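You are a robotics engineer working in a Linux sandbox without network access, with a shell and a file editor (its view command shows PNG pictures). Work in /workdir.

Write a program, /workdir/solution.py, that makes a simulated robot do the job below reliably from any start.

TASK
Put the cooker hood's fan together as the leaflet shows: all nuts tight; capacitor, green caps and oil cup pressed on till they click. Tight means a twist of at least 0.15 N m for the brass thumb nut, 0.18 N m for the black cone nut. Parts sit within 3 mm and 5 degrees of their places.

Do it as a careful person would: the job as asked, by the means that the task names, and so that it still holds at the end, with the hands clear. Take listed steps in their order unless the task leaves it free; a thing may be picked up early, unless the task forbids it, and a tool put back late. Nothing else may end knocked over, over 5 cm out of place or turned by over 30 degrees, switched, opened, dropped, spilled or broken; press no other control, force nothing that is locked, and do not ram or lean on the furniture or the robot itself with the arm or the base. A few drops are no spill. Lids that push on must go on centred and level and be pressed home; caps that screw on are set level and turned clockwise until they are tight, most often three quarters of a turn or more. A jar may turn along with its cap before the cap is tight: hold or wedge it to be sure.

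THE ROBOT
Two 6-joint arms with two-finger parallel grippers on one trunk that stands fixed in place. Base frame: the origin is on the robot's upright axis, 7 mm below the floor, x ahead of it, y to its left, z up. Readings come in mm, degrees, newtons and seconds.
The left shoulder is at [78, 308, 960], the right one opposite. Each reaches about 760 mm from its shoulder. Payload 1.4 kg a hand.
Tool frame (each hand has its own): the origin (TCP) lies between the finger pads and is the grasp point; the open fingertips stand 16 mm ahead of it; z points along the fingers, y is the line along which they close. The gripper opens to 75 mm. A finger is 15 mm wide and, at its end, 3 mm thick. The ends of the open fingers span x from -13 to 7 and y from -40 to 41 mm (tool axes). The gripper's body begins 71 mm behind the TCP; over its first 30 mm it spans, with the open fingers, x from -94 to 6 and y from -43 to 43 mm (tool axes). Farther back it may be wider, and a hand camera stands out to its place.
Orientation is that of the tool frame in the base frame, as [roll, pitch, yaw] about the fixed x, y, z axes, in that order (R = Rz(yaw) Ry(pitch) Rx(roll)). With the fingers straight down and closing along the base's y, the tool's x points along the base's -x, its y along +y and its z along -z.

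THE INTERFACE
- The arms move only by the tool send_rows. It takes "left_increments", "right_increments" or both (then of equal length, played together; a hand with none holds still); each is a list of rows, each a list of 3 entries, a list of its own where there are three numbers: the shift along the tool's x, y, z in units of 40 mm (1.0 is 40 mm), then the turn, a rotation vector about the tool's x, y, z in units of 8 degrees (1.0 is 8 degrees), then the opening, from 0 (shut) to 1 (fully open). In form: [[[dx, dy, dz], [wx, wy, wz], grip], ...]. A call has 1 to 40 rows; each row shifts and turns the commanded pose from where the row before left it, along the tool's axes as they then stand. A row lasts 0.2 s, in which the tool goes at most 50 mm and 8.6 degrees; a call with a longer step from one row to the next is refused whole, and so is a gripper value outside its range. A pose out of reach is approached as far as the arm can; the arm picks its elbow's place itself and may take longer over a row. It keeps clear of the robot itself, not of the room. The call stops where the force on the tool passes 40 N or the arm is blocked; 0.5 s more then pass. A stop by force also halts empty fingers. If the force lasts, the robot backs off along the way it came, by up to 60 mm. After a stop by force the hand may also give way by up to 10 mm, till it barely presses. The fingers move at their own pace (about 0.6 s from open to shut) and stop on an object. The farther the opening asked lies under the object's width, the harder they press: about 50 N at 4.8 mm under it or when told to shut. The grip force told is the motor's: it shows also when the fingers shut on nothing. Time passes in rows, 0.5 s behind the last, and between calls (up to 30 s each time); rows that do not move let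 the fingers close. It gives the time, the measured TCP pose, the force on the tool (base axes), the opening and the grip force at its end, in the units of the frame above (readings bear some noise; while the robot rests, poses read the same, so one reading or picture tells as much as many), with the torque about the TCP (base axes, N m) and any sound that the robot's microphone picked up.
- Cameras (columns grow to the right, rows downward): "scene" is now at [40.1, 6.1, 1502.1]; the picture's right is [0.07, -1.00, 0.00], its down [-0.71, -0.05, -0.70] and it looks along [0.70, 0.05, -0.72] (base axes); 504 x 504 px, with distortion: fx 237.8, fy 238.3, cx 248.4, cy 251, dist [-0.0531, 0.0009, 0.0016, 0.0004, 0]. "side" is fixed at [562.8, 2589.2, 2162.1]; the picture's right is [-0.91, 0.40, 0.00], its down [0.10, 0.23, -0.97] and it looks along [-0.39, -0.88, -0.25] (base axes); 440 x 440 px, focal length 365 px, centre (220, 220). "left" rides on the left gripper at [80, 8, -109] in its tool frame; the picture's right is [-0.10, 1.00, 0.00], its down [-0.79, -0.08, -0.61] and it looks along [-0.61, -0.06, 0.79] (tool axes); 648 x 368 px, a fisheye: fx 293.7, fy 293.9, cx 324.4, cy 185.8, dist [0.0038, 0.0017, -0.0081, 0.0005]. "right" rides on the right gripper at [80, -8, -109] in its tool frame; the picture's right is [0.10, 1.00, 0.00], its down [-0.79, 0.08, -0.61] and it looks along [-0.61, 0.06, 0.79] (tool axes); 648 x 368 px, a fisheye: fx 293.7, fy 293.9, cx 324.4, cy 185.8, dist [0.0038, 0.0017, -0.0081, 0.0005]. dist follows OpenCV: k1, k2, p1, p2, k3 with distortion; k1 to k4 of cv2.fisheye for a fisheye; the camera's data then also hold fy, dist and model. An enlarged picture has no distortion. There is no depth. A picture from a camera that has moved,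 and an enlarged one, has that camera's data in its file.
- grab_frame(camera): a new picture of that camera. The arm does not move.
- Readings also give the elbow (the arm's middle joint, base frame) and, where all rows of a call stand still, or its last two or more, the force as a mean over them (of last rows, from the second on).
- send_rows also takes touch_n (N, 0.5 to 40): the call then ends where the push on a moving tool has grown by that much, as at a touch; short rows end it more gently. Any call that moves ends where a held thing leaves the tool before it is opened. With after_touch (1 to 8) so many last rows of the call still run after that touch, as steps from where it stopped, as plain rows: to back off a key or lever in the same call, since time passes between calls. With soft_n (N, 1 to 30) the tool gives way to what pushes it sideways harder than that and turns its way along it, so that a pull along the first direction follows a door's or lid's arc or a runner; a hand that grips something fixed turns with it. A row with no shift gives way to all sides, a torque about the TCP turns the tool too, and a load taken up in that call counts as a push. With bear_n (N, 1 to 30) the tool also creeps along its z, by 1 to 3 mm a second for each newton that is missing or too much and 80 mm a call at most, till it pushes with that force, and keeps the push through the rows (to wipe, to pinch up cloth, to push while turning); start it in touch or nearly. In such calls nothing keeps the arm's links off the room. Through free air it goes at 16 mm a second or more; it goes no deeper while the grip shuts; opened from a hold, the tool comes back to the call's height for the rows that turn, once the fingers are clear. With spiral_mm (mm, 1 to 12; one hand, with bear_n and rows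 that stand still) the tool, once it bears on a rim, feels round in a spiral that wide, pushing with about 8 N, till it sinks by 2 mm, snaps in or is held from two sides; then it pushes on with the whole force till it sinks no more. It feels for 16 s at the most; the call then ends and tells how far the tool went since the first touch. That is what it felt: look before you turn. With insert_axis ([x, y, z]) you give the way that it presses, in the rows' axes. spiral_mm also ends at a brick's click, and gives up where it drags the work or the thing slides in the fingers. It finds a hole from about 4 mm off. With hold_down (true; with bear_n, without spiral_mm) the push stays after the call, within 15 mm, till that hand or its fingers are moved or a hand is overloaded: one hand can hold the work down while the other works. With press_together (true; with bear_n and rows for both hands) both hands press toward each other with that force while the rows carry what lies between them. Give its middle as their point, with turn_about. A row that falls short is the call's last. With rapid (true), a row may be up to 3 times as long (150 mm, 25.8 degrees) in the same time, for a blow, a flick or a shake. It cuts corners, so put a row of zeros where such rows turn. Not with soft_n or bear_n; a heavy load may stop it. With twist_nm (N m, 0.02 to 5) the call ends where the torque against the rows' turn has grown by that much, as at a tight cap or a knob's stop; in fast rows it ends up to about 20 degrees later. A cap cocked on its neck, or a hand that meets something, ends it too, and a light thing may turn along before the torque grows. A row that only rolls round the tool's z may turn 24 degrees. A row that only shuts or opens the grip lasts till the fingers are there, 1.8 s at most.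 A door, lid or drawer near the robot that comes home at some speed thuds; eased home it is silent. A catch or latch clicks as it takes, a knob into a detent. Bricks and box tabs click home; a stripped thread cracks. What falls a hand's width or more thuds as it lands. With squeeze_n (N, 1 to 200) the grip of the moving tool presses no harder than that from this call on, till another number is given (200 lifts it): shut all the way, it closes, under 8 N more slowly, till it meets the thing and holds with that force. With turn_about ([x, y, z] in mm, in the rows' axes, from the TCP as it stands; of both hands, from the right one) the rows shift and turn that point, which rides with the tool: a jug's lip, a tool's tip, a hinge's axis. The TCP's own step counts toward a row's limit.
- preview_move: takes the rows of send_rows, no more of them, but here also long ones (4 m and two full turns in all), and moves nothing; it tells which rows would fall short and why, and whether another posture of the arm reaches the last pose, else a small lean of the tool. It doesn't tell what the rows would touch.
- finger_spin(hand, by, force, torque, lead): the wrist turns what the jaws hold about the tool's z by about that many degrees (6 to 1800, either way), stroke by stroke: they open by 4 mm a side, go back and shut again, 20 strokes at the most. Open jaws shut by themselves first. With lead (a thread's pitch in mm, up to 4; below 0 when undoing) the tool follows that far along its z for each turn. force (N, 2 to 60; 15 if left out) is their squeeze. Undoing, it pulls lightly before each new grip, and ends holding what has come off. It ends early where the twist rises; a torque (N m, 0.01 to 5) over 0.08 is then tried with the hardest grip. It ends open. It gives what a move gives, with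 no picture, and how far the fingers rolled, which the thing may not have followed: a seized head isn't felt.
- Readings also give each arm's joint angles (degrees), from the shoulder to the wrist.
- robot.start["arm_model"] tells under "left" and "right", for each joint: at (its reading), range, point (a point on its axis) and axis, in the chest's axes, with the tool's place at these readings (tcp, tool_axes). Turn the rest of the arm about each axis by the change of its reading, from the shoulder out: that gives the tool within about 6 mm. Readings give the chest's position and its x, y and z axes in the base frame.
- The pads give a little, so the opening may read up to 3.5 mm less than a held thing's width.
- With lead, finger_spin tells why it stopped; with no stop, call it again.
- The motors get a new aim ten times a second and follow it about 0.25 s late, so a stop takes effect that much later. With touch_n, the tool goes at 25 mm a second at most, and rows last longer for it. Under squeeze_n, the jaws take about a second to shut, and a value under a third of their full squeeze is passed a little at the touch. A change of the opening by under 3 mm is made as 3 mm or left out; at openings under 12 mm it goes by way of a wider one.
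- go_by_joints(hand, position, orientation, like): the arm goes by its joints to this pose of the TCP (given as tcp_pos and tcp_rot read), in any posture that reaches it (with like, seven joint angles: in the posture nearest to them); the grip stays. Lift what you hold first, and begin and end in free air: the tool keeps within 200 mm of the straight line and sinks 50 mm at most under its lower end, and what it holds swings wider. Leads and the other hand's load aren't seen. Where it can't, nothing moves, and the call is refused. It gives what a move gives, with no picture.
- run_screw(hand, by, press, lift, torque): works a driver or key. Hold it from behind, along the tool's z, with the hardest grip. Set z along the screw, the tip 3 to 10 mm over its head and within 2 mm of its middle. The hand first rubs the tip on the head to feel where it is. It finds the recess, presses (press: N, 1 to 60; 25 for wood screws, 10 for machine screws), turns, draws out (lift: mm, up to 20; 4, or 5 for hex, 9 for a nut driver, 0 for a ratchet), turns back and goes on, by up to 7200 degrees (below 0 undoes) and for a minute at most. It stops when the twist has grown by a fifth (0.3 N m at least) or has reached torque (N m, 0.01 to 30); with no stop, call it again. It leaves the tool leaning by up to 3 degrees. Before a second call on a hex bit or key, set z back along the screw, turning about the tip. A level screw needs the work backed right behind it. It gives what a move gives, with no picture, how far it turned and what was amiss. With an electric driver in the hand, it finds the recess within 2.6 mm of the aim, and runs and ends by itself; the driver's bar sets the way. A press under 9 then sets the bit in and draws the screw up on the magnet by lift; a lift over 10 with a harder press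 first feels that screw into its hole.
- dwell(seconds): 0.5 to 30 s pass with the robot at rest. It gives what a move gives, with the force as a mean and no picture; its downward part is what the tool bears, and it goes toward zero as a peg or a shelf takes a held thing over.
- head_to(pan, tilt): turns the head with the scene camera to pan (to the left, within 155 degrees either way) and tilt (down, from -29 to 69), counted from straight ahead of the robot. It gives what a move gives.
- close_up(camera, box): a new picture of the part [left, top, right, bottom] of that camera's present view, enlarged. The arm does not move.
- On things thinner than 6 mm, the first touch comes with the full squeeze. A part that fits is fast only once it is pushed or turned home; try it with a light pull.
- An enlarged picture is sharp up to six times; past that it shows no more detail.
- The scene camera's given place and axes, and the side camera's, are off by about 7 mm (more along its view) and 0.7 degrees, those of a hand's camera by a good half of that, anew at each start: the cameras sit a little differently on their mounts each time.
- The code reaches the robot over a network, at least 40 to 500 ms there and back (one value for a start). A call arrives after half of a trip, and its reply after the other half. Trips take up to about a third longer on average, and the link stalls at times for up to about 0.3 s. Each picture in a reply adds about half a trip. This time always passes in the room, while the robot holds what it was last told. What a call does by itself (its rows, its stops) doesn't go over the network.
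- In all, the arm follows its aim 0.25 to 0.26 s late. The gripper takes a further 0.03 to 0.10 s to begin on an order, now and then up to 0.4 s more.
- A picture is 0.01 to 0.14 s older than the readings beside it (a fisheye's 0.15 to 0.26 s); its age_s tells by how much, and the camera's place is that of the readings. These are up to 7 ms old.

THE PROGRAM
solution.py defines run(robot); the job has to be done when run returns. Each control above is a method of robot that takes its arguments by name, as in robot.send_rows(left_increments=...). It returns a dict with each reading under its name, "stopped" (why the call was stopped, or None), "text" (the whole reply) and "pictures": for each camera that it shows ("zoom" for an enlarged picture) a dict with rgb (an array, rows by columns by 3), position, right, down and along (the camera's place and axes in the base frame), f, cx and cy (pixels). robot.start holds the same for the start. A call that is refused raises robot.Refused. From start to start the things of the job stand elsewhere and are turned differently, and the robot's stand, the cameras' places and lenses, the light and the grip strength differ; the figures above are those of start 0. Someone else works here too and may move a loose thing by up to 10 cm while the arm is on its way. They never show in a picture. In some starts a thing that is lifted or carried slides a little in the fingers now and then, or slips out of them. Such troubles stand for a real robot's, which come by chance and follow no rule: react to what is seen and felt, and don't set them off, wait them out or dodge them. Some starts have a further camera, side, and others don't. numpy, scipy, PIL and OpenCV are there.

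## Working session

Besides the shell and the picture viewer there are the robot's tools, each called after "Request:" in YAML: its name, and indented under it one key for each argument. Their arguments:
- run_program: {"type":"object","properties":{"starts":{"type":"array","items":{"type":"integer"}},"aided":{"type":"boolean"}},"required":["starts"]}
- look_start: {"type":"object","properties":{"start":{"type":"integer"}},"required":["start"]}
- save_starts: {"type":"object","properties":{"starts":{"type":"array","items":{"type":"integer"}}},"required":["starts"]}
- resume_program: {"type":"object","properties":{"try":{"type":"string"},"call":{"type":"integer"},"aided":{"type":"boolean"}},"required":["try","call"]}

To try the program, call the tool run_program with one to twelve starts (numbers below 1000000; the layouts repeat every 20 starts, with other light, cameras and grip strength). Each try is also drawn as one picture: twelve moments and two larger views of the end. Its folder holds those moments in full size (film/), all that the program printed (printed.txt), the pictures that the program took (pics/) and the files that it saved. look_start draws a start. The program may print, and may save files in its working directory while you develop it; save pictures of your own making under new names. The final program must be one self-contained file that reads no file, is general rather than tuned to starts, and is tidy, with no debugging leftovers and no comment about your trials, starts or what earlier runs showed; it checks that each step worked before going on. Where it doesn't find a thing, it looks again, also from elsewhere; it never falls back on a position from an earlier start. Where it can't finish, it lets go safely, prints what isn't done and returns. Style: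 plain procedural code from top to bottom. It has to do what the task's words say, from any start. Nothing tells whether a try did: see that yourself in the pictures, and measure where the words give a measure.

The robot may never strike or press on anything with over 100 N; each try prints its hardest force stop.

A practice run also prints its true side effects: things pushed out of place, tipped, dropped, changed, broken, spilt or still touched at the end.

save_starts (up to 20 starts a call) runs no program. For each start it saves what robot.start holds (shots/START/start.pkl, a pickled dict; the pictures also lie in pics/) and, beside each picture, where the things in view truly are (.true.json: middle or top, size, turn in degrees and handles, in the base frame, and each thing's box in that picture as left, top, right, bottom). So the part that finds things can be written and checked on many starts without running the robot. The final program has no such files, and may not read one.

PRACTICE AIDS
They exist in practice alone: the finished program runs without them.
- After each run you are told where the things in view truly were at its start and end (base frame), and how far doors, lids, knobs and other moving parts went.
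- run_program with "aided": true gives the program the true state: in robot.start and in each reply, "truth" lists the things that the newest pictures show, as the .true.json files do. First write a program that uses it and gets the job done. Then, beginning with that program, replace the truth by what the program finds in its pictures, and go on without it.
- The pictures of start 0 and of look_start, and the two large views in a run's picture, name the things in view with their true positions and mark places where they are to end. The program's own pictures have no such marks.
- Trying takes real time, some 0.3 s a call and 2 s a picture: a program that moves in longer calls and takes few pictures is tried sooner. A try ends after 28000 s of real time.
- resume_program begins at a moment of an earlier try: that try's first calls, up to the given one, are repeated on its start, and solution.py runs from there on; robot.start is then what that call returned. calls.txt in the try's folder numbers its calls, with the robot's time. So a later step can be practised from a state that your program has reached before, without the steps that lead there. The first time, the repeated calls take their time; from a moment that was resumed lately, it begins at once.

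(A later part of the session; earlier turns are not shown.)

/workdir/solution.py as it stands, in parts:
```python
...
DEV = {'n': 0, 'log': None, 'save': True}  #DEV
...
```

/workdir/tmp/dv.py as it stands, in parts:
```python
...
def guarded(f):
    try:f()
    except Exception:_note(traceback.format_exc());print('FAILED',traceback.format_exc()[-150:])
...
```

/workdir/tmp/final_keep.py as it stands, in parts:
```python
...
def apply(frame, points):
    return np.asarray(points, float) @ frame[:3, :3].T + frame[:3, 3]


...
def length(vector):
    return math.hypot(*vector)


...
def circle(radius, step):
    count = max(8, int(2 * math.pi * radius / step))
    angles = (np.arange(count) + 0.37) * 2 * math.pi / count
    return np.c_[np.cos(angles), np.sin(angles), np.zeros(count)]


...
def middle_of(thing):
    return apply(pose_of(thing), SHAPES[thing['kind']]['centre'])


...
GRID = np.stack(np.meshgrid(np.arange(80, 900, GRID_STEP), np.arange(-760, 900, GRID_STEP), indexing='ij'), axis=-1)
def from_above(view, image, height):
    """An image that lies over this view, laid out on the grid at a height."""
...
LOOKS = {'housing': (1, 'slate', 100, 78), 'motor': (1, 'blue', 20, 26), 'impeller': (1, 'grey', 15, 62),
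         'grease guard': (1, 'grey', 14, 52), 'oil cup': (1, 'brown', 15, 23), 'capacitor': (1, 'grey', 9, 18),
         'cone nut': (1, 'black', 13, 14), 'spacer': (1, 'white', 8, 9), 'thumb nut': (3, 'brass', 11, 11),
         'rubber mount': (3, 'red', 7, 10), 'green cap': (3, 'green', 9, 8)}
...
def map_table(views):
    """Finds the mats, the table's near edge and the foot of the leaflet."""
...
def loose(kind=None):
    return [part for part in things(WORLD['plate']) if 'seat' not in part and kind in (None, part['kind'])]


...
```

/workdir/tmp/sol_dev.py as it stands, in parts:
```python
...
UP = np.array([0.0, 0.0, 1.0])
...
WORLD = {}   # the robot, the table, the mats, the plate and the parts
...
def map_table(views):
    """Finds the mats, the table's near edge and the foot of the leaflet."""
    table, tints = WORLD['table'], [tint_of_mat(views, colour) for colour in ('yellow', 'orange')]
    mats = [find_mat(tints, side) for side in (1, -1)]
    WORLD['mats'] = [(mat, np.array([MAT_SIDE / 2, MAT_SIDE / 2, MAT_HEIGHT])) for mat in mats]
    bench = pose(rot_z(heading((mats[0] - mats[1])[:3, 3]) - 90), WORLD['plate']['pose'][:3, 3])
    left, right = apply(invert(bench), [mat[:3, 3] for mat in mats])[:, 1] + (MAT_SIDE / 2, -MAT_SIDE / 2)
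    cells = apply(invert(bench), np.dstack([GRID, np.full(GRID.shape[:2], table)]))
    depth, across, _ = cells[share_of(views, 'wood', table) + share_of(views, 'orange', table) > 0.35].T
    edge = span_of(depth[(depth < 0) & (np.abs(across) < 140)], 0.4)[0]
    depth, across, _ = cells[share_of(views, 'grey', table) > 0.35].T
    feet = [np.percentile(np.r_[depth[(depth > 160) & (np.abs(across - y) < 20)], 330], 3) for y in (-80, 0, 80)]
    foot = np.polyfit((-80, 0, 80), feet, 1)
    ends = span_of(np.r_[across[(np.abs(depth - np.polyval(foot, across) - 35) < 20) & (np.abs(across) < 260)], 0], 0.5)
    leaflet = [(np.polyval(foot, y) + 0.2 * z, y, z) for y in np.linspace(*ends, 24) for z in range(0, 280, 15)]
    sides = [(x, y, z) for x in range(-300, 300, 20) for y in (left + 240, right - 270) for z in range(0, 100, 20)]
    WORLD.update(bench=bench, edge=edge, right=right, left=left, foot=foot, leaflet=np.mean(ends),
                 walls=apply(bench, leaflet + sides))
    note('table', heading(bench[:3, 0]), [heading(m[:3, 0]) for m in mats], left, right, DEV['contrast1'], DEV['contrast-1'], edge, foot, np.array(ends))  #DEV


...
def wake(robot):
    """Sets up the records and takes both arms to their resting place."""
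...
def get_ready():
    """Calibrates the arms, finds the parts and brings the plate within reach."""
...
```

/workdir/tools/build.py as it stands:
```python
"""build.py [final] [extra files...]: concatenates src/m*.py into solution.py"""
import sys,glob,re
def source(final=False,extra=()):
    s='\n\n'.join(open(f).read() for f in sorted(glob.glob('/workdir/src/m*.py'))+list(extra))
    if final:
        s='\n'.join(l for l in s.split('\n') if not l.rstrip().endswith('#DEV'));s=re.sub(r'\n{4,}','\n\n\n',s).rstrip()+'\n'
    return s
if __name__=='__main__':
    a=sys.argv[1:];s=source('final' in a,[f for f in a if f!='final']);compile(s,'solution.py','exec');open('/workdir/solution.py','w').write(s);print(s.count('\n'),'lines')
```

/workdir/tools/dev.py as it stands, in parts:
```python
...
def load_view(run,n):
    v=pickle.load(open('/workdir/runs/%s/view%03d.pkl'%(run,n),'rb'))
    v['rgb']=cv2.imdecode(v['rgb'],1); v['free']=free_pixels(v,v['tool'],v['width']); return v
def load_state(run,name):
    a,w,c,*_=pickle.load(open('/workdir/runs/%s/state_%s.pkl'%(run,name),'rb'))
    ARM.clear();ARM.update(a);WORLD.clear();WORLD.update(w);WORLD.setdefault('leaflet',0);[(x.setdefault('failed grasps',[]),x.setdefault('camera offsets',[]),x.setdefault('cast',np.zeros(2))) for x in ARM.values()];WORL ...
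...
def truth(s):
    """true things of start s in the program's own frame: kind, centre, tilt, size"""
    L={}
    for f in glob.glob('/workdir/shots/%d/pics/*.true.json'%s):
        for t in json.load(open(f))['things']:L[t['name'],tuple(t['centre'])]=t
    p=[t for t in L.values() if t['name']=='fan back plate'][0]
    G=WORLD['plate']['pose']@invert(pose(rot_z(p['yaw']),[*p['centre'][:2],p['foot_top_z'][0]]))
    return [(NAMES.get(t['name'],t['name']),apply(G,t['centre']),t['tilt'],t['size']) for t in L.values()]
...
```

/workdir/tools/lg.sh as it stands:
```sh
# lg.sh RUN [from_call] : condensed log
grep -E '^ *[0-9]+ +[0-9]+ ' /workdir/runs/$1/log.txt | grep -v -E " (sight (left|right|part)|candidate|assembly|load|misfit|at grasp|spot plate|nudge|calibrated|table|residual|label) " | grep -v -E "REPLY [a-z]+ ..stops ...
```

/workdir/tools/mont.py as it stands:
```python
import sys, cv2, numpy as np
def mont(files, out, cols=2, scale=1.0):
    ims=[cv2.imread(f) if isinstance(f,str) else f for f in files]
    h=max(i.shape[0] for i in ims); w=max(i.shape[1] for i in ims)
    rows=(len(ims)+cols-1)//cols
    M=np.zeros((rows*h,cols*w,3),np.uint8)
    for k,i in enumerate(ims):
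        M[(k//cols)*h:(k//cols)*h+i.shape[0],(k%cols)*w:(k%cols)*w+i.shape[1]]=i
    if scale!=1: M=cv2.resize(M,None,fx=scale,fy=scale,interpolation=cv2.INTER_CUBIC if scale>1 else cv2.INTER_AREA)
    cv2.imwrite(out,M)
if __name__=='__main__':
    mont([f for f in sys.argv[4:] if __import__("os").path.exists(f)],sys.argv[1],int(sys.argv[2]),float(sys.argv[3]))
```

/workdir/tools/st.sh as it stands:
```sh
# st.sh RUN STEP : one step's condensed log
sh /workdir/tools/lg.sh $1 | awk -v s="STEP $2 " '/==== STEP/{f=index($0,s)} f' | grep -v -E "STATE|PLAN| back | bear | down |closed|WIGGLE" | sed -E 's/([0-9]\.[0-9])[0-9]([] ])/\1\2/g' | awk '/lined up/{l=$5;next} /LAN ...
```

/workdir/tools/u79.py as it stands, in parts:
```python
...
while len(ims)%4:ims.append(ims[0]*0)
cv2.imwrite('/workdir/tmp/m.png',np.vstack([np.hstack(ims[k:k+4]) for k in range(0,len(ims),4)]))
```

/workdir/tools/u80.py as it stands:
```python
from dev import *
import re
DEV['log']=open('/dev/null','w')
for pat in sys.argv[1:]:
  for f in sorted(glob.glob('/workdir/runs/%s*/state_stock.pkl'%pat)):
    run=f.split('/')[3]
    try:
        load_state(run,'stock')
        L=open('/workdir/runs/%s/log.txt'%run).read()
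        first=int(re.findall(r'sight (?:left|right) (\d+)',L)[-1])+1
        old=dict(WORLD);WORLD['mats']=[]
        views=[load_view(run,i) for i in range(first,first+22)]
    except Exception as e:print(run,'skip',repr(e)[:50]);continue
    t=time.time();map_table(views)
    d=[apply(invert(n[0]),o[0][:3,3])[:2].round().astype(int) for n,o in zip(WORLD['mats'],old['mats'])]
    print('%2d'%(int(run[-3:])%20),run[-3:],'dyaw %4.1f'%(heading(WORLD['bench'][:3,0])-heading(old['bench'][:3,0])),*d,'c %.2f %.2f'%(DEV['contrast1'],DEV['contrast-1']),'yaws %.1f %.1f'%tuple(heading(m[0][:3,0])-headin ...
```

```bash
cd /workdir && cat tmp/dv.py | head -60; cat > tmp/x.py <<'E'
def run(robot):
    def f():
        wake(robot); get_ready(); print(len(WORLD['parts']))
    guarded(f)
E
python3 tools/build.py tmp/dv.py tmp/x.py; sync
```

```text
def save_state(name):
    note('STATE',name,'cpu',time.process_time())
    pickle.dump((ARM,{k:v for k,v in WORLD.items() if k!='robot'},DEV['calls'],DEV['n']),open('state_%s.pkl'%name,'wb'))
def resume(robot,run,name):
    a,w,c,n=pickle.load(open('/workdir/runs/%s/state_%s.pkl'%(run,name),'rb'));ARM.update(a);WORLD.update(w);WORLD.setdefault('leaflet',0);[(x.setdefault('failed grasps',[]),x.setdefault('camera offsets',[]),x.setdefault('cast',np.zeros(2))) for x in ARM.values()];WORLD['robot']=robot;DEV['calls']=0;DEV['n']=n
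def stages(first,last):
    todo=[(k,pl) for k,(places,_,_) in STEPS.items() for pl in places]
    for i in range(first,last+1):
        note('==== STEP',i,todo[i][0]);mount(*todo[i]);save_state(str(i))
def guarded(f):
    try:f()
    except Exception:_note(traceback.format_exc());print('FAILED',traceback.format_exc()[-150:])
_note=note
def note(*w):
    _note(*w)
    if w and w[0]=='==== STEP':DEV['step_at']=DEV['calls']
    if DEV.get('calls',0)-DEV.get('step_at',100)>DEV.get('limit',450) or DEV.get('calls',0)>2400:raise Exception('dev limit')
_run=run
def run(robot):guarded(lambda:_run(robot))
2919 lines
```

Request:
run_program:
  starts: [500,504,512,513,524,527,552,523]

```text
start 500: the program ran to its end; ended at 294 s after 158 calls; force stops 0; side effects: none; picture: runs/062_start500/film.png
truly, at the start (base frame, mm): fan back plate middle [544.0, 72.0, 801.0], turned -88.0 degrees; fan motor middle [473.0, -179.0, 783.0], turned -84.0 degrees; rubber mount middle [342.0, 222.0, 742.0], turned -1.0 degrees; rubber mount middle [308.0, 516.0, 742.0], turned 102.0 degrees; rubber mount middle [396.0, 344.0, 752.0], turned 98.0 degrees; white shaft spacer middle [420.0, -320.0, 752.0], turned -28.0 degrees; fan impeller middle [618.0, -148.0, 767.0], turned 107.0 degrees; fan housing middle [526.0, 424.0, 807.0], turned -84.0 degrees; grease guard middle [686.0, -360.0, 767.0], turned -135.0 degrees; brass thumb nut middle [357.0, 481.0, 755.0], turned -172.0 degrees; brass thumb nut middle [444.0, 562.0, 745.0], turned -107.0 degrees; brass thumb nut middle [380.0, 442.0, 755.0], turned 92.0 degrees; black cone nut middle [416.0, -430.0, 756.0], turned -109.0 degrees; green push cap middle [408.0, 195.0, 744.0], turned 5.0 degrees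; green push cap middle [638.0, 298.0, 755.0], turned -145.0 degrees; green push cap middle [320.0, 377.0, 745.0], turned 121.0 degrees
truly, at the end (base frame, mm): fan back plate middle [445.0, 42.0, 801.0], turned -87.0 degrees; fan motor middle [473.0, -179.0, 783.0], turned -84.0 degrees; rubber mount middle [342.0, 222.0, 742.0], turned -1.0 degrees; rubber mount middle [308.0, 516.0, 742.0], turned 102.0 degrees; rubber mount middle [396.0, 344.0, 752.0], turned 98.0 degrees; white shaft spacer middle [420.0, -320.0, 752.0], turned -28.0 degrees; fan impeller middle [618.0, -148.0, 767.0], turned 107.0 degrees; fan housing middle [526.0, 424.0, 807.0], turned -84.0 degrees; grease guard middle [686.0, -360.0, 767.0], turned -135.0 degrees; brass thumb nut middle [357.0, 481.0, 755.0], turned -172.0 degrees; brass thumb nut middle [444.0, 562.0, 745.0], turned -107.0 degrees; brass thumb nut middle [380.0, 442.0, 755.0], turned 92.0 degrees; black cone nut middle [416.0, -430.0, 756.0], turned -109.0 degrees; green push cap middle [408.0, 195.0, 744.0], turned 5.0 degrees; green push cap middle [638.0, 298.0, 755.0], turned -145.0 degrees; green push cap middle [320.0, 377.0, 745.0], turned 121.0 degrees
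17

start 504: the program ran to its end; ended at 255 s after 131 calls; force stops 0; side effects: none; picture: runs/062_start504/film.png
truly, at the start (base frame, mm): fan back plate middle [502.0, 215.0, 802.0], turned -79.0 degrees; fan motor middle [458.0, -35.0, 784.0], turned -78.0 degrees; rubber mount middle [292.0, 313.0, 743.0], turned -115.0 degrees; rubber mount middle [279.0, 372.0, 743.0], turned 106.0 degrees; rubber mount middle [306.0, 464.0, 753.0], turned -78.0 degrees; white shaft spacer middle [415.0, -289.0, 743.0], turned -166.0 degrees; fan impeller middle [626.0, 11.0, 768.0], turned -78.0 degrees; fan housing middle [454.0, 565.0, 808.0], turned -78.0 degrees; grease guard middle [704.0, -121.0, 768.0], turned 97.0 degrees; brass thumb nut middle [295.0, 517.0, 756.0], turned -78.0 degrees; brass thumb nut middle [284.0, 568.0, 756.0], turned -78.0 degrees; brass thumb nut middle [274.0, 619.0, 756.0], turned -78.0 degrees; black cone nut middle [427.0, -154.0, 762.0], turned 32.0 degrees; green push cap middle [365.0, 369.0, 756.0], turned 93.0 degrees; green push cap middle [479.0, 338.0, 746.0], turned -5.0 degrees; green push cap middle [452.0, 433.0, 756.0], turned 52.0 degrees
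truly, at the end (base frame, mm): fan back plate middle [426.0, 177.0, 802.0], turned -78.0 degrees; fan motor middle [458.0, -35.0, 784.0], turned -78.0 degrees; rubber mount middle [292.0, 313.0, 743.0], turned -115.0 degrees; rubber mount middle [279.0, 372.0, 743.0], turned 106.0 degrees; rubber mount middle [306.0, 464.0, 753.0], turned -78.0 degrees; white shaft spacer middle [415.0, -289.0, 743.0], turned -166.0 degrees; fan impeller middle [626.0, 11.0, 768.0], turned -78.0 degrees; fan housing middle [454.0, 565.0, 808.0], turned -78.0 degrees; grease guard middle [704.0, -121.0, 768.0], turned 97.0 degrees; brass thumb nut middle [295.0, 517.0, 756.0], turned -78.0 degrees; brass thumb nut middle [284.0, 568.0, 756.0], turned -78.0 degrees; brass thumb nut middle [274.0, 619.0, 756.0], turned -78.0 degrees; black cone nut middle [427.0, -154.0, 762.0], turned 32.0 degrees; green push cap middle [365.0, 369.0, 756.0], turned 93.0 degrees; green push cap middle [376.0, 450.0, 755.0], turned -116.0 degrees; green push cap middle [452.0, 433.0, 756.0], turned 51.0 degrees
17

start 512: the program ran to its end; ended at 255 s after 128 calls; force stops 0; side effects: none; picture: runs/062_start512/film.png
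truly, at the start (base frame, mm): fan back plate middle [522.0, 198.0, 807.0], turned 13.0 degrees; fan motor middle [458.0, -152.0, 788.0], turned -170.0 degrees; rubber mount middle [429.0, 432.0, 758.0], turned 71.0 degrees; rubber mount middle [294.0, 382.0, 748.0], turned -114.0 degrees; rubber mount middle [347.0, 664.0, 748.0], turned 31.0 degrees; white shaft spacer middle [373.0, 26.0, 748.0], turned -135.0 degrees; fan impeller middle [645.0, -14.0, 773.0], turned -78.0 degrees; fan housing middle [556.0, 573.0, 813.0], turned -164.0 degrees; grease guard middle [737.0, -208.0, 773.0], turned -54.0 degrees; brass thumb nut middle [305.0, 648.0, 751.0], turned 36.0 degrees; brass thumb nut middle [338.0, 533.0, 761.0], turned 42.0 degrees; brass thumb nut middle [272.0, 606.0, 761.0], turned -168.0 degrees; black cone nut middle [446.0, -315.0, 757.0], turned -58.0 degrees; green push cap middle [371.0, 423.0, 761.0], turned 146.0 degrees; green push cap middle [595.0, 407.0, 761.0], turned 154.0 degrees; green push cap middle [389.0, 351.0, 761.0], turned -106.0 degrees
truly, at the end (base frame, mm): fan back plate middle [439.0, 171.0, 807.0], turned 21.0 degrees; fan motor middle [458.0, -152.0, 788.0], turned -170.0 degrees; rubber mount middle [429.0, 432.0, 758.0], turned 71.0 degrees; rubber mount middle [294.0, 382.0, 748.0], turned -114.0 degrees; rubber mount middle [347.0, 664.0, 748.0], turned 31.0 degrees; white shaft spacer middle [380.0, 495.0, 758.0], turned -28.0 degrees; fan impeller middle [645.0, -14.0, 773.0], turned -78.0 degrees; fan housing middle [556.0, 573.0, 813.0], turned -164.0 degrees; grease guard middle [737.0, -208.0, 773.0], turned -54.0 degrees; brass thumb nut middle [305.0, 648.0, 751.0], turned 36.0 degrees; brass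 thumb nut middle [338.0, 533.0, 761.0], turned 42.0 degrees; brass thumb nut middle [272.0, 606.0, 761.0], turned -168.0 degrees; black cone nut middle [446.0, -315.0, 757.0], turned -58.0 degrees; green push cap middle [371.0, 423.0, 761.0], turned 146.0 degrees; green push cap middle [595.0, 407.0, 761.0], turned 154.0 degrees; green push cap middle [389.0, 351.0, 761.0], turned -106.0 degrees
17

start 513: the program ran to its end; ended at 212 s after 111 calls; force stops 0; side effects: none; picture: runs/062_start513/film.png
truly, at the start (base frame, mm): fan back plate middle [554.0, -69.0, 799.0], turned -97.0 degrees; fan motor middle [347.0, -257.0, 781.0], turned 58.0 degrees; rubber mount middle [361.0, 113.0, 740.0], turned -29.0 degrees; rubber mount middle [501.0, 77.0, 743.0], turned 172.0 degrees; rubber mount middle [420.0, 224.0, 750.0], turned -97.0 degrees; white shaft spacer middle [529.0, -458.0, 750.0], turned 73.0 degrees; fan impeller middle [556.0, -303.0, 765.0], turned 160.0 degrees; fan housing middle [618.0, 368.0, 805.0], turned -44.0 degrees; grease guard middle [622.0, -527.0, 762.0], turned 84.0 degrees; brass thumb nut middle [427.0, 278.0, 753.0], turned -97.0 degrees; brass thumb nut middle [417.0, 346.0, 753.0], turned 83.0 degrees; brass thumb nut middle [428.0, 398.0, 753.0], turned -64.0 degrees; black cone nut middle [526.0, -516.0, 759.0], turned 174.0 degrees; green push cap middle [522.0, 143.0, 753.0], turned -169.0 degrees; green push cap middle [594.0, 152.0, 753.0], turned 127.0 degrees; green push cap middle [569.0, 70.0, 742.0], turned 170.0 degrees
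truly, at the end (base frame, mm): fan back plate middle [444.0, -41.0, 799.0], turned -96.0 degrees; fan motor middle [347.0, -257.0, 781.0], turned 58.0 degrees; rubber mount middle [361.0, 113.0, 740.0], turned -29.0 degrees; rubber mount middle [501.0, 77.0, 743.0], turned 172.0 degrees; rubber mount middle [420.0, 224.0, 750.0], turned -97.0 degrees; white shaft spacer middle [529.0, -458.0, 750.0], turned 73.0 degrees; fan impeller middle [556.0, -303.0, 765.0], turned 160.0 degrees; fan housing middle [618.0, 368.0, 805.0], turned -44.0 degrees; grease guard middle [622.0, -527.0, 762.0], turned 84.0 degrees; brass thumb nut middle [427.0, 278.0, 753.0], turned -97.0 degrees; brass thumb nut middle [417.0, 346.0, 753.0], turned 83.0 degrees; brass thumb nut middle [428.0, 398.0, 753.0], turned -64.0 degrees; black cone nut middle [526.0, -516.0, 759.0], turned 174.0 degrees; green push cap middle [522.0, 143.0, 753.0], turned -169.0 degrees; green push cap middle [594.0, 152.0, 753.0], turned 127.0 degrees; green push cap middle [568.0, 71.0, 742.0], turned 173.0 degrees
17

start 524: the program ran to its end; ended at 254 s after 134 calls; force stops 0; side effects: none; picture: runs/062_start524/film.png
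truly, at the start (base frame, mm): fan back plate middle [502.0, 215.0, 798.0], turned -79.0 degrees; fan motor middle [458.0, -35.0, 780.0], turned -78.0 degrees; rubber mount middle [292.0, 313.0, 739.0], turned -115.0 degrees; rubber mount middle [278.0, 372.0, 739.0], turned 106.0 degrees; rubber mount middle [305.0, 464.0, 749.0], turned -78.0 degrees; white shaft spacer middle [415.0, -289.0, 739.0], turned -166.0 degrees; fan impeller middle [626.0, 11.0, 764.0], turned -78.0 degrees; fan housing middle [454.0, 565.0, 804.0], turned -78.0 degrees; grease guard middle [704.0, -120.0, 764.0], turned 97.0 degrees; brass thumb nut middle [295.0, 517.0, 752.0], turned -78.0 degrees; brass thumb nut middle [284.0, 568.0, 752.0], turned -78.0 degrees; brass thumb nut middle [274.0, 619.0, 752.0], turned -78.0 degrees; black cone nut middle [427.0, -154.0, 758.0], turned 32.0 degrees; green push cap middle [365.0, 369.0, 752.0], turned 94.0 degrees; green push cap middle [479.0, 338.0, 742.0], turned -5.0 degrees; green push cap middle [452.0, 433.0, 752.0], turned 53.0 degrees
truly, at the end (base frame, mm): fan back plate middle [427.0, 177.0, 798.0], turned -78.0 degrees; fan motor middle [458.0, -35.0, 780.0], turned -78.0 degrees; rubber mount middle [292.0, 313.0, 739.0], turned -115.0 degrees; rubber mount middle [278.0, 372.0, 739.0], turned 106.0 degrees; rubber mount middle [305.0, 464.0, 749.0], turned -78.0 degrees; white shaft spacer middle [415.0, -289.0, 739.0], turned -166.0 degrees; fan impeller middle [626.0, 11.0, 764.0], turned -78.0 degrees; fan housing middle [454.0, 565.0, 804.0], turned -78.0 degrees; grease guard middle [704.0, -120.0, 764.0], turned 97.0 degrees; brass thumb nut middle [295.0, 517.0, 752.0], turned -78.0 degrees; brass thumb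 nut middle [284.0, 568.0, 752.0], turned -78.0 degrees; brass thumb nut middle [274.0, 619.0, 752.0], turned -78.0 degrees; black cone nut middle [427.0, -154.0, 758.0], turned 32.0 degrees; green push cap middle [365.0, 369.0, 752.0], turned 94.0 degrees; green push cap middle [378.0, 459.0, 751.0], turned -120.0 degrees; green push cap middle [452.0, 433.0, 752.0], turned 52.0 degrees
17

start 527: the program ran to its end; ended at 254 s after 111 calls; force stops 0; side effects: none; picture: runs/062_start527/film.png
truly, at the start (base frame, mm): fan back plate middle [581.0, -62.0, 807.0], turned -99.0 degrees; fan motor middle [464.0, -303.0, 789.0], turned -45.0 degrees; rubber mount middle [417.0, 285.0, 752.0], turned 85.0 degrees; rubber mount middle [423.0, 113.0, 758.0], turned 141.0 degrees; rubber mount middle [475.0, 286.0, 758.0], turned 176.0 degrees; white shaft spacer middle [360.0, -454.0, 752.0], turned -75.0 degrees; fan impeller middle [629.0, -284.0, 773.0], turned -94.0 degrees; fan housing middle [620.0, 288.0, 813.0], turned -94.0 degrees; grease guard middle [619.0, -484.0, 773.0], turned 102.0 degrees; brass thumb nut middle [462.0, 437.0, 753.0], turned -92.0 degrees; brass thumb nut middle [474.0, 350.0, 761.0], turned 131.0 degrees; brass thumb nut middle [531.0, 453.0, 751.0], turned -22.0 degrees; black cone nut middle [502.0, -535.0, 762.0], turned -41.0 degrees; green push cap middle [453.0, 199.0, 761.0], turned -71.0 degrees; green push cap middle [408.0, 183.0, 751.0], turned 53.0 degrees; brown oil cup middle [412.0, -532.0, 762.0], turned -107.0 degrees
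truly, at the end (base frame, mm): fan back plate middle [483.0, -38.0, 807.0], turned -94.0 degrees; fan motor middle [464.0, -303.0, 789.0], turned -45.0 degrees; rubber mount middle [417.0, 285.0, 752.0], turned 85.0 degrees; rubber mount middle [423.0, 113.0, 758.0], turned 141.0 degrees; rubber mount middle [475.0, 286.0, 758.0], turned 176.0 degrees; white shaft spacer middle [360.0, -454.0, 752.0], turned -75.0 degrees; fan impeller middle [629.0, -284.0, 773.0], turned -94.0 degrees; fan housing middle [620.0, 288.0, 813.0], turned -94.0 degrees; grease guard middle [619.0, -484.0, 773.0], turned 102.0 degrees; brass thumb nut middle [462.0, 437.0, 753.0], turned -92.0 degrees; brass thumb nut middle [474.0, 350.0, 761.0], turned 131.0 degrees; brass thumb nut middle [531.0, 453.0, 751.0], turned -22.0 degrees; black cone nut middle [502.0, -535.0, 762.0], turned -41.0 degrees; green push cap middle [453.0, 199.0, 761.0], turned -71.0 degrees; green push cap middle [408.0, 183.0, 751.0], turned 53.0 degrees; green push cap middle [673.0, 107.0, 761.0], turned 95.0 degrees
17

start 552: the program ran to its end; ended at 223 s after 113 calls; force stops 0; side effects: none; picture: runs/062_start552/film.png
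truly, at the start (base frame, mm): fan back plate middle [522.0, 198.0, 813.0], turned 13.0 degrees; fan motor middle [458.0, -152.0, 794.0], turned -170.0 degrees; rubber mount middle [429.0, 432.0, 764.0], turned 71.0 degrees; rubber mount middle [294.0, 382.0, 754.0], turned -114.0 degrees; rubber mount middle [347.0, 664.0, 754.0], turned 31.0 degrees; white shaft spacer middle [373.0, 26.0, 754.0], turned -135.0 degrees; fan impeller middle [645.0, -14.0, 779.0], turned -78.0 degrees; fan housing middle [556.0, 573.0, 819.0], turned -164.0 degrees; grease guard middle [737.0, -208.0, 779.0], turned -54.0 degrees; brass thumb nut middle [305.0, 648.0, 757.0], turned 36.0 degrees; brass thumb nut middle [338.0, 533.0, 767.0], turned 42.0 degrees; brass thumb nut middle [272.0, 606.0, 767.0], turned -168.0 degrees; black cone nut middle [446.0, -315.0, 763.0], turned -58.0 degrees; green push cap middle [371.0, 423.0, 767.0], turned 146.0 degrees; green push cap middle [595.0, 407.0, 767.0], turned 154.0 degrees; green push cap middle [389.0, 351.0, 767.0], turned -106.0 degrees
truly, at the end (base frame, mm): fan back plate middle [438.0, 176.0, 813.0], turned 18.0 degrees; fan motor middle [458.0, -152.0, 794.0], turned -170.0 degrees; rubber mount middle [429.0, 432.0, 764.0], turned 71.0 degrees; rubber mount middle [294.0, 382.0, 754.0], turned -114.0 degrees; rubber mount middle [347.0, 664.0, 754.0], turned 31.0 degrees; white shaft spacer middle [373.0, 26.0, 754.0], turned -135.0 degrees; fan impeller middle [645.0, -14.0, 779.0], turned -78.0 degrees; fan housing middle [556.0, 573.0, 819.0], turned -164.0 degrees; grease guard middle [737.0, -208.0, 779.0], turned -54.0 degrees; brass thumb nut middle [305.0, 648.0, 757.0], turned 36.0 degrees; brass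 thumb nut middle [338.0, 533.0, 767.0], turned 42.0 degrees; brass thumb nut middle [272.0, 606.0, 767.0], turned -168.0 degrees; black cone nut middle [446.0, -315.0, 763.0], turned -58.0 degrees; green push cap middle [371.0, 423.0, 767.0], turned 146.0 degrees; green push cap middle [595.0, 407.0, 767.0], turned 154.0 degrees; green push cap middle [389.0, 351.0, 767.0], turned -106.0 degrees
17

start 523: the program ran to its end; ended at 245 s after 112 calls; force stops 0; side effects: none; picture: runs/062_start523/film.png
truly, at the start (base frame, mm): fan back plate middle [517.0, -14.0, 812.0], turned -86.0 degrees; fan motor middle [366.0, -259.0, 793.0], turned 54.0 degrees; rubber mount middle [314.0, 131.0, 756.0], turned -85.0 degrees; rubber mount middle [494.0, 131.0, 763.0], turned 179.0 degrees; rubber mount middle [433.0, 464.0, 753.0], turned 95.0 degrees; white shaft spacer middle [578.0, -346.0, 763.0], turned 101.0 degrees; fan impeller middle [585.0, -257.0, 778.0], turned -90.0 degrees; fan housing middle [513.0, 323.0, 818.0], turned -88.0 degrees; grease guard middle [682.0, -461.0, 775.0], turned 36.0 degrees; brass thumb nut middle [343.0, 275.0, 766.0], turned -24.0 degrees; brass thumb nut middle [387.0, 481.0, 756.0], turned 109.0 degrees; brass thumb nut middle [324.0, 345.0, 766.0], turned -129.0 degrees; black cone nut middle [411.0, -518.0, 766.0], turned -64.0 degrees; green push cap middle [359.0, 174.0, 766.0], turned 123.0 degrees; green push cap middle [605.0, 174.0, 766.0], turned -16.0 degrees; green push cap middle [340.0, 223.0, 766.0], turned -105.0 degrees
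truly, at the end (base frame, mm): fan back plate middle [417.0, 1.0, 812.0], turned -84.0 degrees; fan motor middle [366.0, -259.0, 793.0], turned 54.0 degrees; rubber mount middle [314.0, 131.0, 756.0], turned -85.0 degrees; rubber mount middle [493.0, 134.0, 763.0], turned 163.0 degrees; rubber mount middle [433.0, 464.0, 753.0], turned 95.0 degrees; white shaft spacer middle [578.0, -346.0, 763.0], turned 101.0 degrees; fan impeller middle [585.0, -257.0, 778.0], turned -90.0 degrees; fan housing middle [513.0, 323.0, 818.0], turned -88.0 degrees; grease guard middle [682.0, -461.0, 775.0], turned 36.0 degrees; brass thumb nut middle [343.0, 275.0, 766.0], turned -24.0 degrees; brass thumb nut middle [387.0, 481.0, 756.0], turned 109.0 degrees; brass thumb nut middle [323.0, 345.0, 766.0], turned -129.0 degrees; black cone nut middle [411.0, -518.0, 766.0], turned -64.0 degrees; green push cap middle [358.0, 174.0, 766.0], turned 123.0 degrees; green push cap middle [605.0, 174.0, 766.0], turned -16.0 degrees; green push cap middle [340.0, 223.0, 766.0], turned -105.0 degrees
17
```

```bash
cd /workdir && cp tmp/final_keep.py solution.py; cat > tools/u78.py <<'E'
from dev import *
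import re
DEV['log']=open('/dev/null','w')
ims=[]
for run in sys.argv[1:]:
    load_state(run,'stock')
    L=open('/workdir/runs/%s/log.txt'%run).read()
    first=int(re.findall(r'sight (?:left|right) (\d+)',L)[-1])+1
    WORLD['mats']=[]
    views=[load_view(run,i) for i in range(first,first+22)]
    map_table(views)
    t=WORLD['table'];tot=0;w=1e-6
    for v in views:
        eye=v['camera'][:3,3];near=1/(np.square(GRID[:,:1,0]-eye[0])+np.square(GRID[:1,:,1]-eye[1])+200**2)**3*1e15
        fr=from_above(v,v['free'],t+10)*near
        tot=tot+np.dstack([from_above(v,v['rgb'][...,c],t+10)*fr for c in (2,1,0)]);w=w+fr
    im=(tot/w[...,None]).astype(np.uint8)
    px=lambda p:np.round((np.array(p)[...,1::-1]-GRID[0,0,::-1])/2).astype(np.int32)
    for f,c in WORLD['mats']:cv2.polylines(im,[px(apply(f,[(x*160,y*160,0) for x,y in((1,1),(1,-1),(-1,-1),(-1,1))]))],True,(255,0,0))
    for p in px(WORLD['walls'][WORLD['walls'][:,2]<t+1]):cv2.circle(im,tuple(p),2,(0,0,255),-1)
    cv2.polylines(im,[px(apply(WORLD['bench'],[(WORLD['edge'],y,0) for y in(-600,600)]))],False,(0,255,0))
    for p in loose():cv2.putText(im,p['kind'].split()[-1][:4],tuple(px(middle_of(p))+(0,-8)),0,-.45,(255,0,255),1)
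    im=im[::-1,::-1].copy();cv2.putText(im,run[-3:],(5,20),0,.7,(0,0,255),2);ims.append(im[:370])
    bad=[]
    for k,c,tilt,size in truth(int(run[-3:])%20):
        if k in LOOKS:
            d=min([length((middle_of(p)-c)[:2]) for p in loose(k)],default=999)
            if d>(25 if k in('housing','motor') else 14): bad.append((k,round(d)))
    print(run,bad,'%.2f %.2f'%(DEV['contrast1'],DEV['contrast-1']))
while len(ims)%2:ims.append(ims[0]*0)
cv2.imwrite('/workdir/tmp/m.png',np.vstack([np.hstack(ims[k:k+2]) for k in range(0,len(ims),2)]))
E
cd tools && python3 u78.py 058_start245 $(cd ../runs; ls -d 062* | grep -v 523)
```

```text
058_start245 [] 0.49 0.36
062_start500 [] 0.49 0.39
062_start504 [] 0.49 0.44
062_start512 [] 0.48 0.39
062_start513 [] 0.45 0.40
062_start524 [] 0.49 0.44
062_start527 [] 0.45 0.31
062_start552 [] 0.49 0.40
```

View /workdir/tmp/m.png

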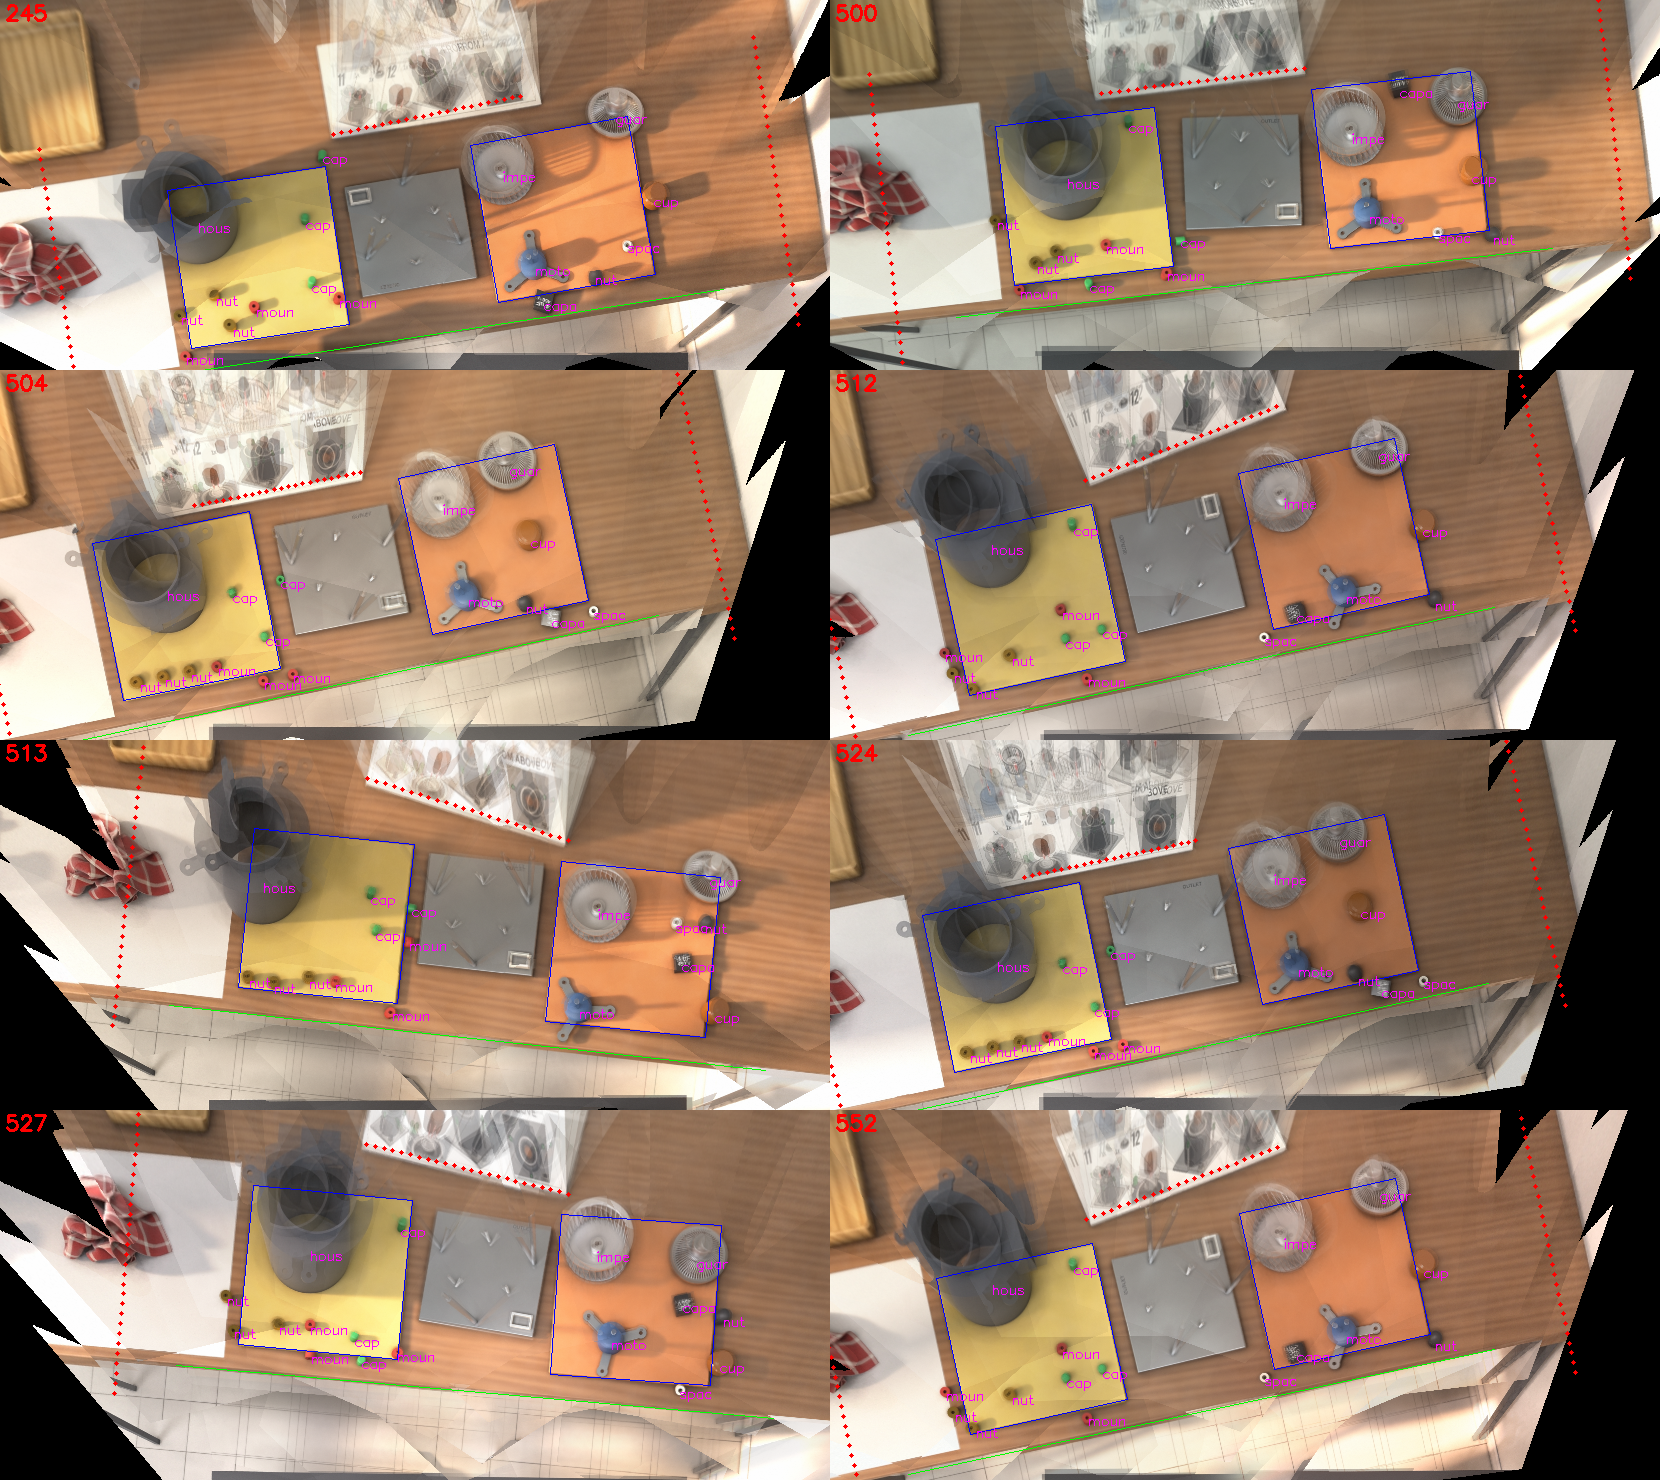

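```bash
cd /workdir && python3 - <<'E'
import re,glob
for f in sorted(glob.glob('runs/058*/log.txt')):
    L=open(f).read().split('\n');steps=[(int(l.split()[1]),l) for l in L if '==== STEP' in l]
    last=max(int(l.split()[1]) for l in L if re.match(r'\s*\d+\s+\d+ ',l))
    c=[b-a for a,b in zip([s[0] for s in steps],[s[0] for s in steps[1:]]+[last])]
    T='\n'.join(L)
    print(f[14:17],' '.join('%3d'%x for x in c),{k:T.count(k) for k in('NO PATH','BUMP','LOST','NOT SECURED','YAW JUMP','WRONG WAY','NO REGRASP','HELD UP','out of reach','thud') if k in T})
E
grep -h "LOST" runs/058*/log.txt | cut -c1-100; grep -h "REPLY" runs/058*/log.txt | grep -v click | cut -c1-200 | head -20
```

```text
233  82  42 124  84  43 131  98 105  37  34  94  66  71  50  35  40  54 {'BUMP': 1, 'LOST': 1, 'NO REGRASP': 1}
245 258 {}
252 171  80  38  89  36 138 109  95  39  49  97  52  48  38  52  70  49 {'BUMP': 3, 'LOST': 3, 'YAW JUMP': 1, 'NO REGRASP': 1, 'thud': 2}
253  95  63  51  70  47 164 125 127  39  44  95  68  78  45  43  58  47 {}
254 244  38  57  42  43 109 122 131  40  53  93  70  47  32  46  46  62 {}
255  79  41  33  30  52  91 121 128  41  36  75  39  34  75  73  41  41 {'LOST': 1, 'YAW JUMP': 1}
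256  98  49  37  47  79 130 130 103  35  34  97  61  35  58  49  39  62 {'BUMP': 1, 'LOST': 1}
257  71  83  47  43  46 182 122 123  37  44  94  50  60  47  63  51  57 {}
258 100  55  76  37  31 108 111 127  41  38  94  50  40  35  43  41  51 {}
259  67  34  43  31  39 109 112 136  54  43 112  44  46  33  38  44  48 {'YAW JUMP': 1}
260  67  40  39  47  39 122 112 119  39  38  81  58  46  80  50  36  42 {}
261  61  47  31  36  40 108 118 110  35  45  81  79  56  41  43  55  48 {'BUMP': 1, 'LOST': 1}
 552  266 LOST rubber mount 0.0 17.4
 403  222 LOST capacitor 0.0 17.2
 632  364 LOST rubber mount 0.0 18.7
2495 1309 LOST grease guard 0.0 34.7
 818  450 LOST thumb nut 0.0 21.8
 651  362 LOST motor 0.0 51.5
1831  844 LOST housing 0.0 2.6
 398  186 REPLY right ['heard: snap']
 550  264 REPLY left ['stopped in row 18 (left hand): the held thing left the tool; the commanded pose is now the measured one']
2565 1115 REPLY right ['heard: snap']
2640 1165 REPLY left ['heard: snap']
2696 1200 REPLY left ['heard: snap']
2841 1293 REPLY right ['heard: snap']
 401  220 REPLY left ['heard: thud, thud', 'stopped in row 10 (left hand): the held thing left the tool; the commanded pose is now the measured one']
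 579  324 REPLY left ['heard: snap']
 630  362 REPLY left ['stopped in row 8 (left hand): the held thing left the tool; the commanded pose is now the measured one']
2348 1194 REPLY left ['heard: snap']
2397 1232 REPLY left ['heard: snap']
2459 1284 REPLY left ['heard: snap']
2493 1307 REPLY right ['stopped in row 7 (right hand): the held thing left the tool; the commanded pose is now the measured one']
2608 1391 REPLY right ['heard: snap']
 451  203 REPLY right ['heard: snap']
2746 1174 REPLY left ['heard: snap']
2820 1219 REPLY left ['heard: snap']
2891 1262 REPLY left ['heard: snap']
3054 1359 REPLY right ['heard: snap']
 596  350 REPLY right ['heard: snap']
```

```bash
cd /workdir && sh tools/st.sh 058_start254 0 130 | grep -v "nudge\| load \|assembly\|label\|hover\|arrived\|lined up" | head -70
```

```text
112 ==== STEP 0 capacitor
114 inspect capacitor right 49 0.8 76.6 [5.4 -1.3 -3.6]
114 PICK right capacitor (270, 60, 0) [336.1 -253.6 757.6]
121 inspect motor right 52 0.7 0.2 [-0.7 0.1 0.2 ]
123 inspect capacitor right 53 0.7 1.8 [-8.5 -2.1 4.8]
123 PICK right capacitor (180, 12, 0) [333.2 -271.1 751.9]
158 LANDED capacitor 64 [0.1 -1.7 1.1 -3.9 6.5 0.2] [0.6 -0.5 1.9 0.9 0.0 -0.1] [2.8 3.4 10.3] miss 0.2
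184 LANDED capacitor 73 [0.1 -1.9 1.0 -5.6 5.9 0.2] [0.5 0.2 1.7 2.1 0.0 0.0] [0.7 0.9 5.3] miss 0.2
207 LANDED capacitor 81 [0.2 -1.5 0.8 -4.5 6.3 -0.1 ] [0.5 -0.3 1.7 0.8 -0.4 0.0] [0.3 -0.3 6.6] miss 0.3
225 LANDED capacitor 88 [0.1 -1.7 1.1 -3.9 6.2 0.0] [0.6 -0.7 2.1 0.8 -0.3 -0.0] [1.7 1.6 8.3] miss 0.2
247 LANDED capacitor 95 [0.1 -1.8 1.0 -4.9 6.0 0.2 ] [0.5 0.5 1.7 1.7 -0.1 0.1] [1.9 1.2 6.5] miss 0.3
264 LANDED capacitor 102 [0.1 -1.7 0.7 -4.5 6.6 -0.0] [0.5 0.0 1.9 2.2 -0.1 0.0] [0.3 0.4 7.9] miss 0.3
266 SET DOWN right [414.3 -354.1 749.4] 0.0
277 inspect capacitor right 105 0.8 90.5 [-1.8 2.0 -3.1]
277 PICK right capacitor (180, 102, 0) [393.0 -347.0 765.9]
288 SET DOWN right [407.5 -369.7 765.4] 90.0
297 inspect capacitor right 110 0.8 89.9 [1.5 -2.4 -2.6]
297 PICK right capacitor (0, 60, 0) [410.2 -373.9 765.8]
308 SET DOWN right [402.8 -229.7 759.4] 0.0
317 inspect capacitor right 115 0.8 0.4 [-2.2 3.5 -4.5]
317 PICK right capacitor (0, 12, 0) [394.8 -226.4 759.5]
338 mount right [0.0 0.0 0.0]
346 LANDED capacitor 126 [0.2 -0.9 0.4 -4.0 6.2 -0.0] [0.2 -1.6 3.9 0.2 -0.1 0.0] [-0.1 0.8 6.7] miss 0.4
350 REPLY right ['heard: snap']
352 PUSHED [0.1 -1.5 10.2 -0.0 0.0 0.0]
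356 SEAT capacitor 129 0.8 [89.0 -85.1 12.4 ] 0.64
```

```bash
cd /workdir/runs/058_start254; python3 ../../tools/mont.py /workdir/tmp/m.png 3 0.7 v062.jpg v063.jpg v064.jpg v124.jpg v125.jpg v126.jpg; cd /workdir; for r in runs/05[258]*; do echo "$(echo $r | cut -c15-) $(grep -c 'LANDED capacitor' $r/log.txt)"; done | tr '\n' ';'
```

```text
189 ;200 ;203 ;204 ;207 ;208 ;210 ;213 ;214 ;217 ;218 ;219 ;219 1;220 1;221 1;222 1;225 1;226 1;229 1;231 1;232 1;235 1;236 1;239 1;233 1;245 0;252 1;253 1;254 7;255 1;256 1;257 1;258 1;259 1;260 1;261 1;grep: runs/052_start189/log.txt: No such file or directory
grep: runs/052_start200/log.txt: No such file or directory
grep: runs/052_start203/log.txt: No such file or directory
grep: runs/052_start204/log.txt: No such file or directory
grep: runs/052_start207/log.txt: No such file or directory
grep: runs/052_start208/log.txt: No such file or directory
grep: runs/052_start210/log.txt: No such file or directory
grep: runs/052_start213/log.txt: No such file or directory
grep: runs/052_start214/log.txt: No such file or directory
grep: runs/052_start217/log.txt: No such file or directory
grep: runs/052_start218/log.txt: No such file or directory
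grep: runs/052_start219/log.txt: No such file or directory
```

View /workdir/tmp/m.png

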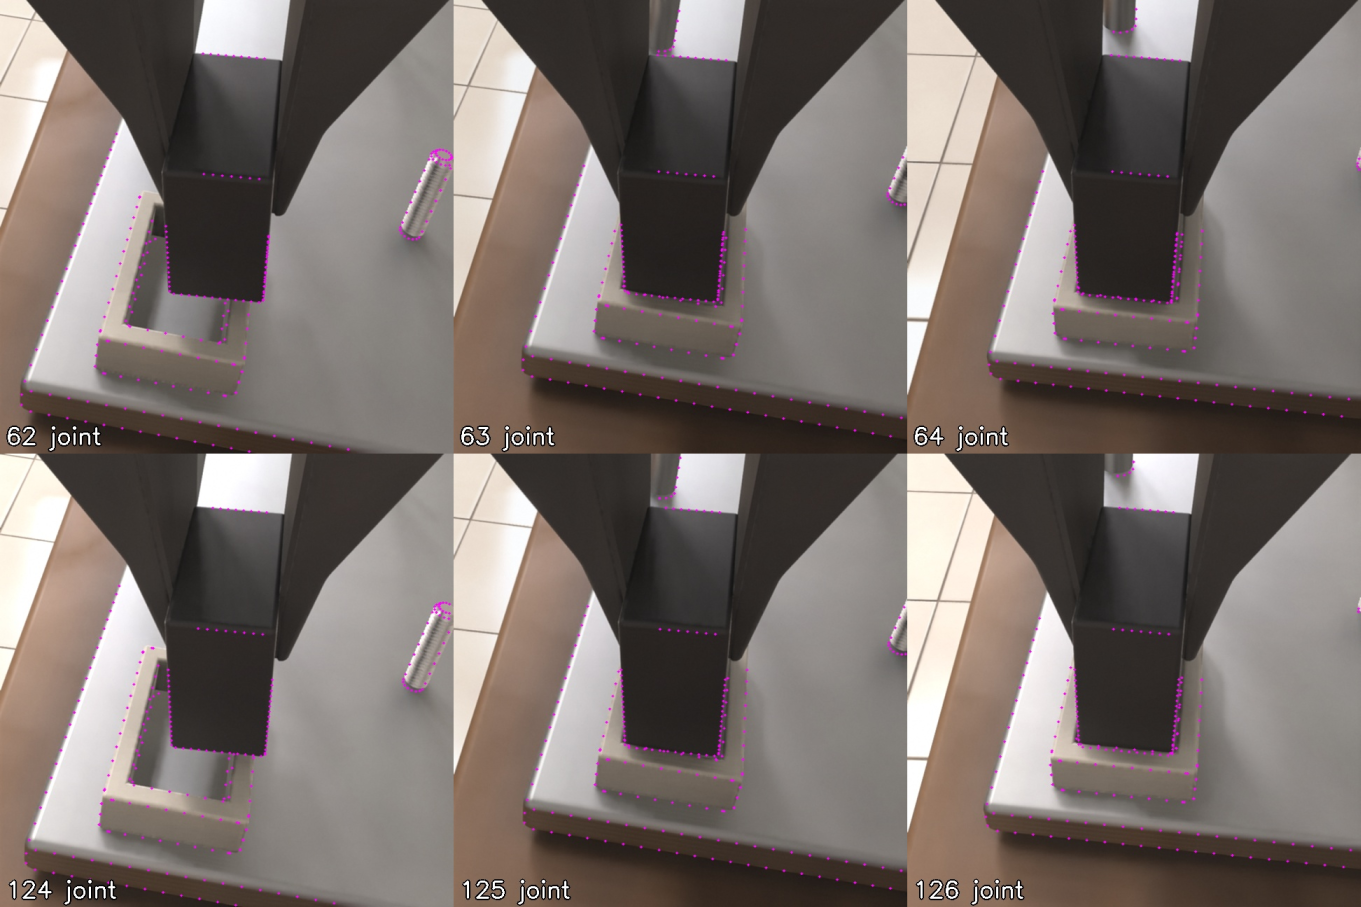

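```bash
cd /workdir && python3 tools/build.py tmp/dv.py
sync
```

```text
2913 lines
```

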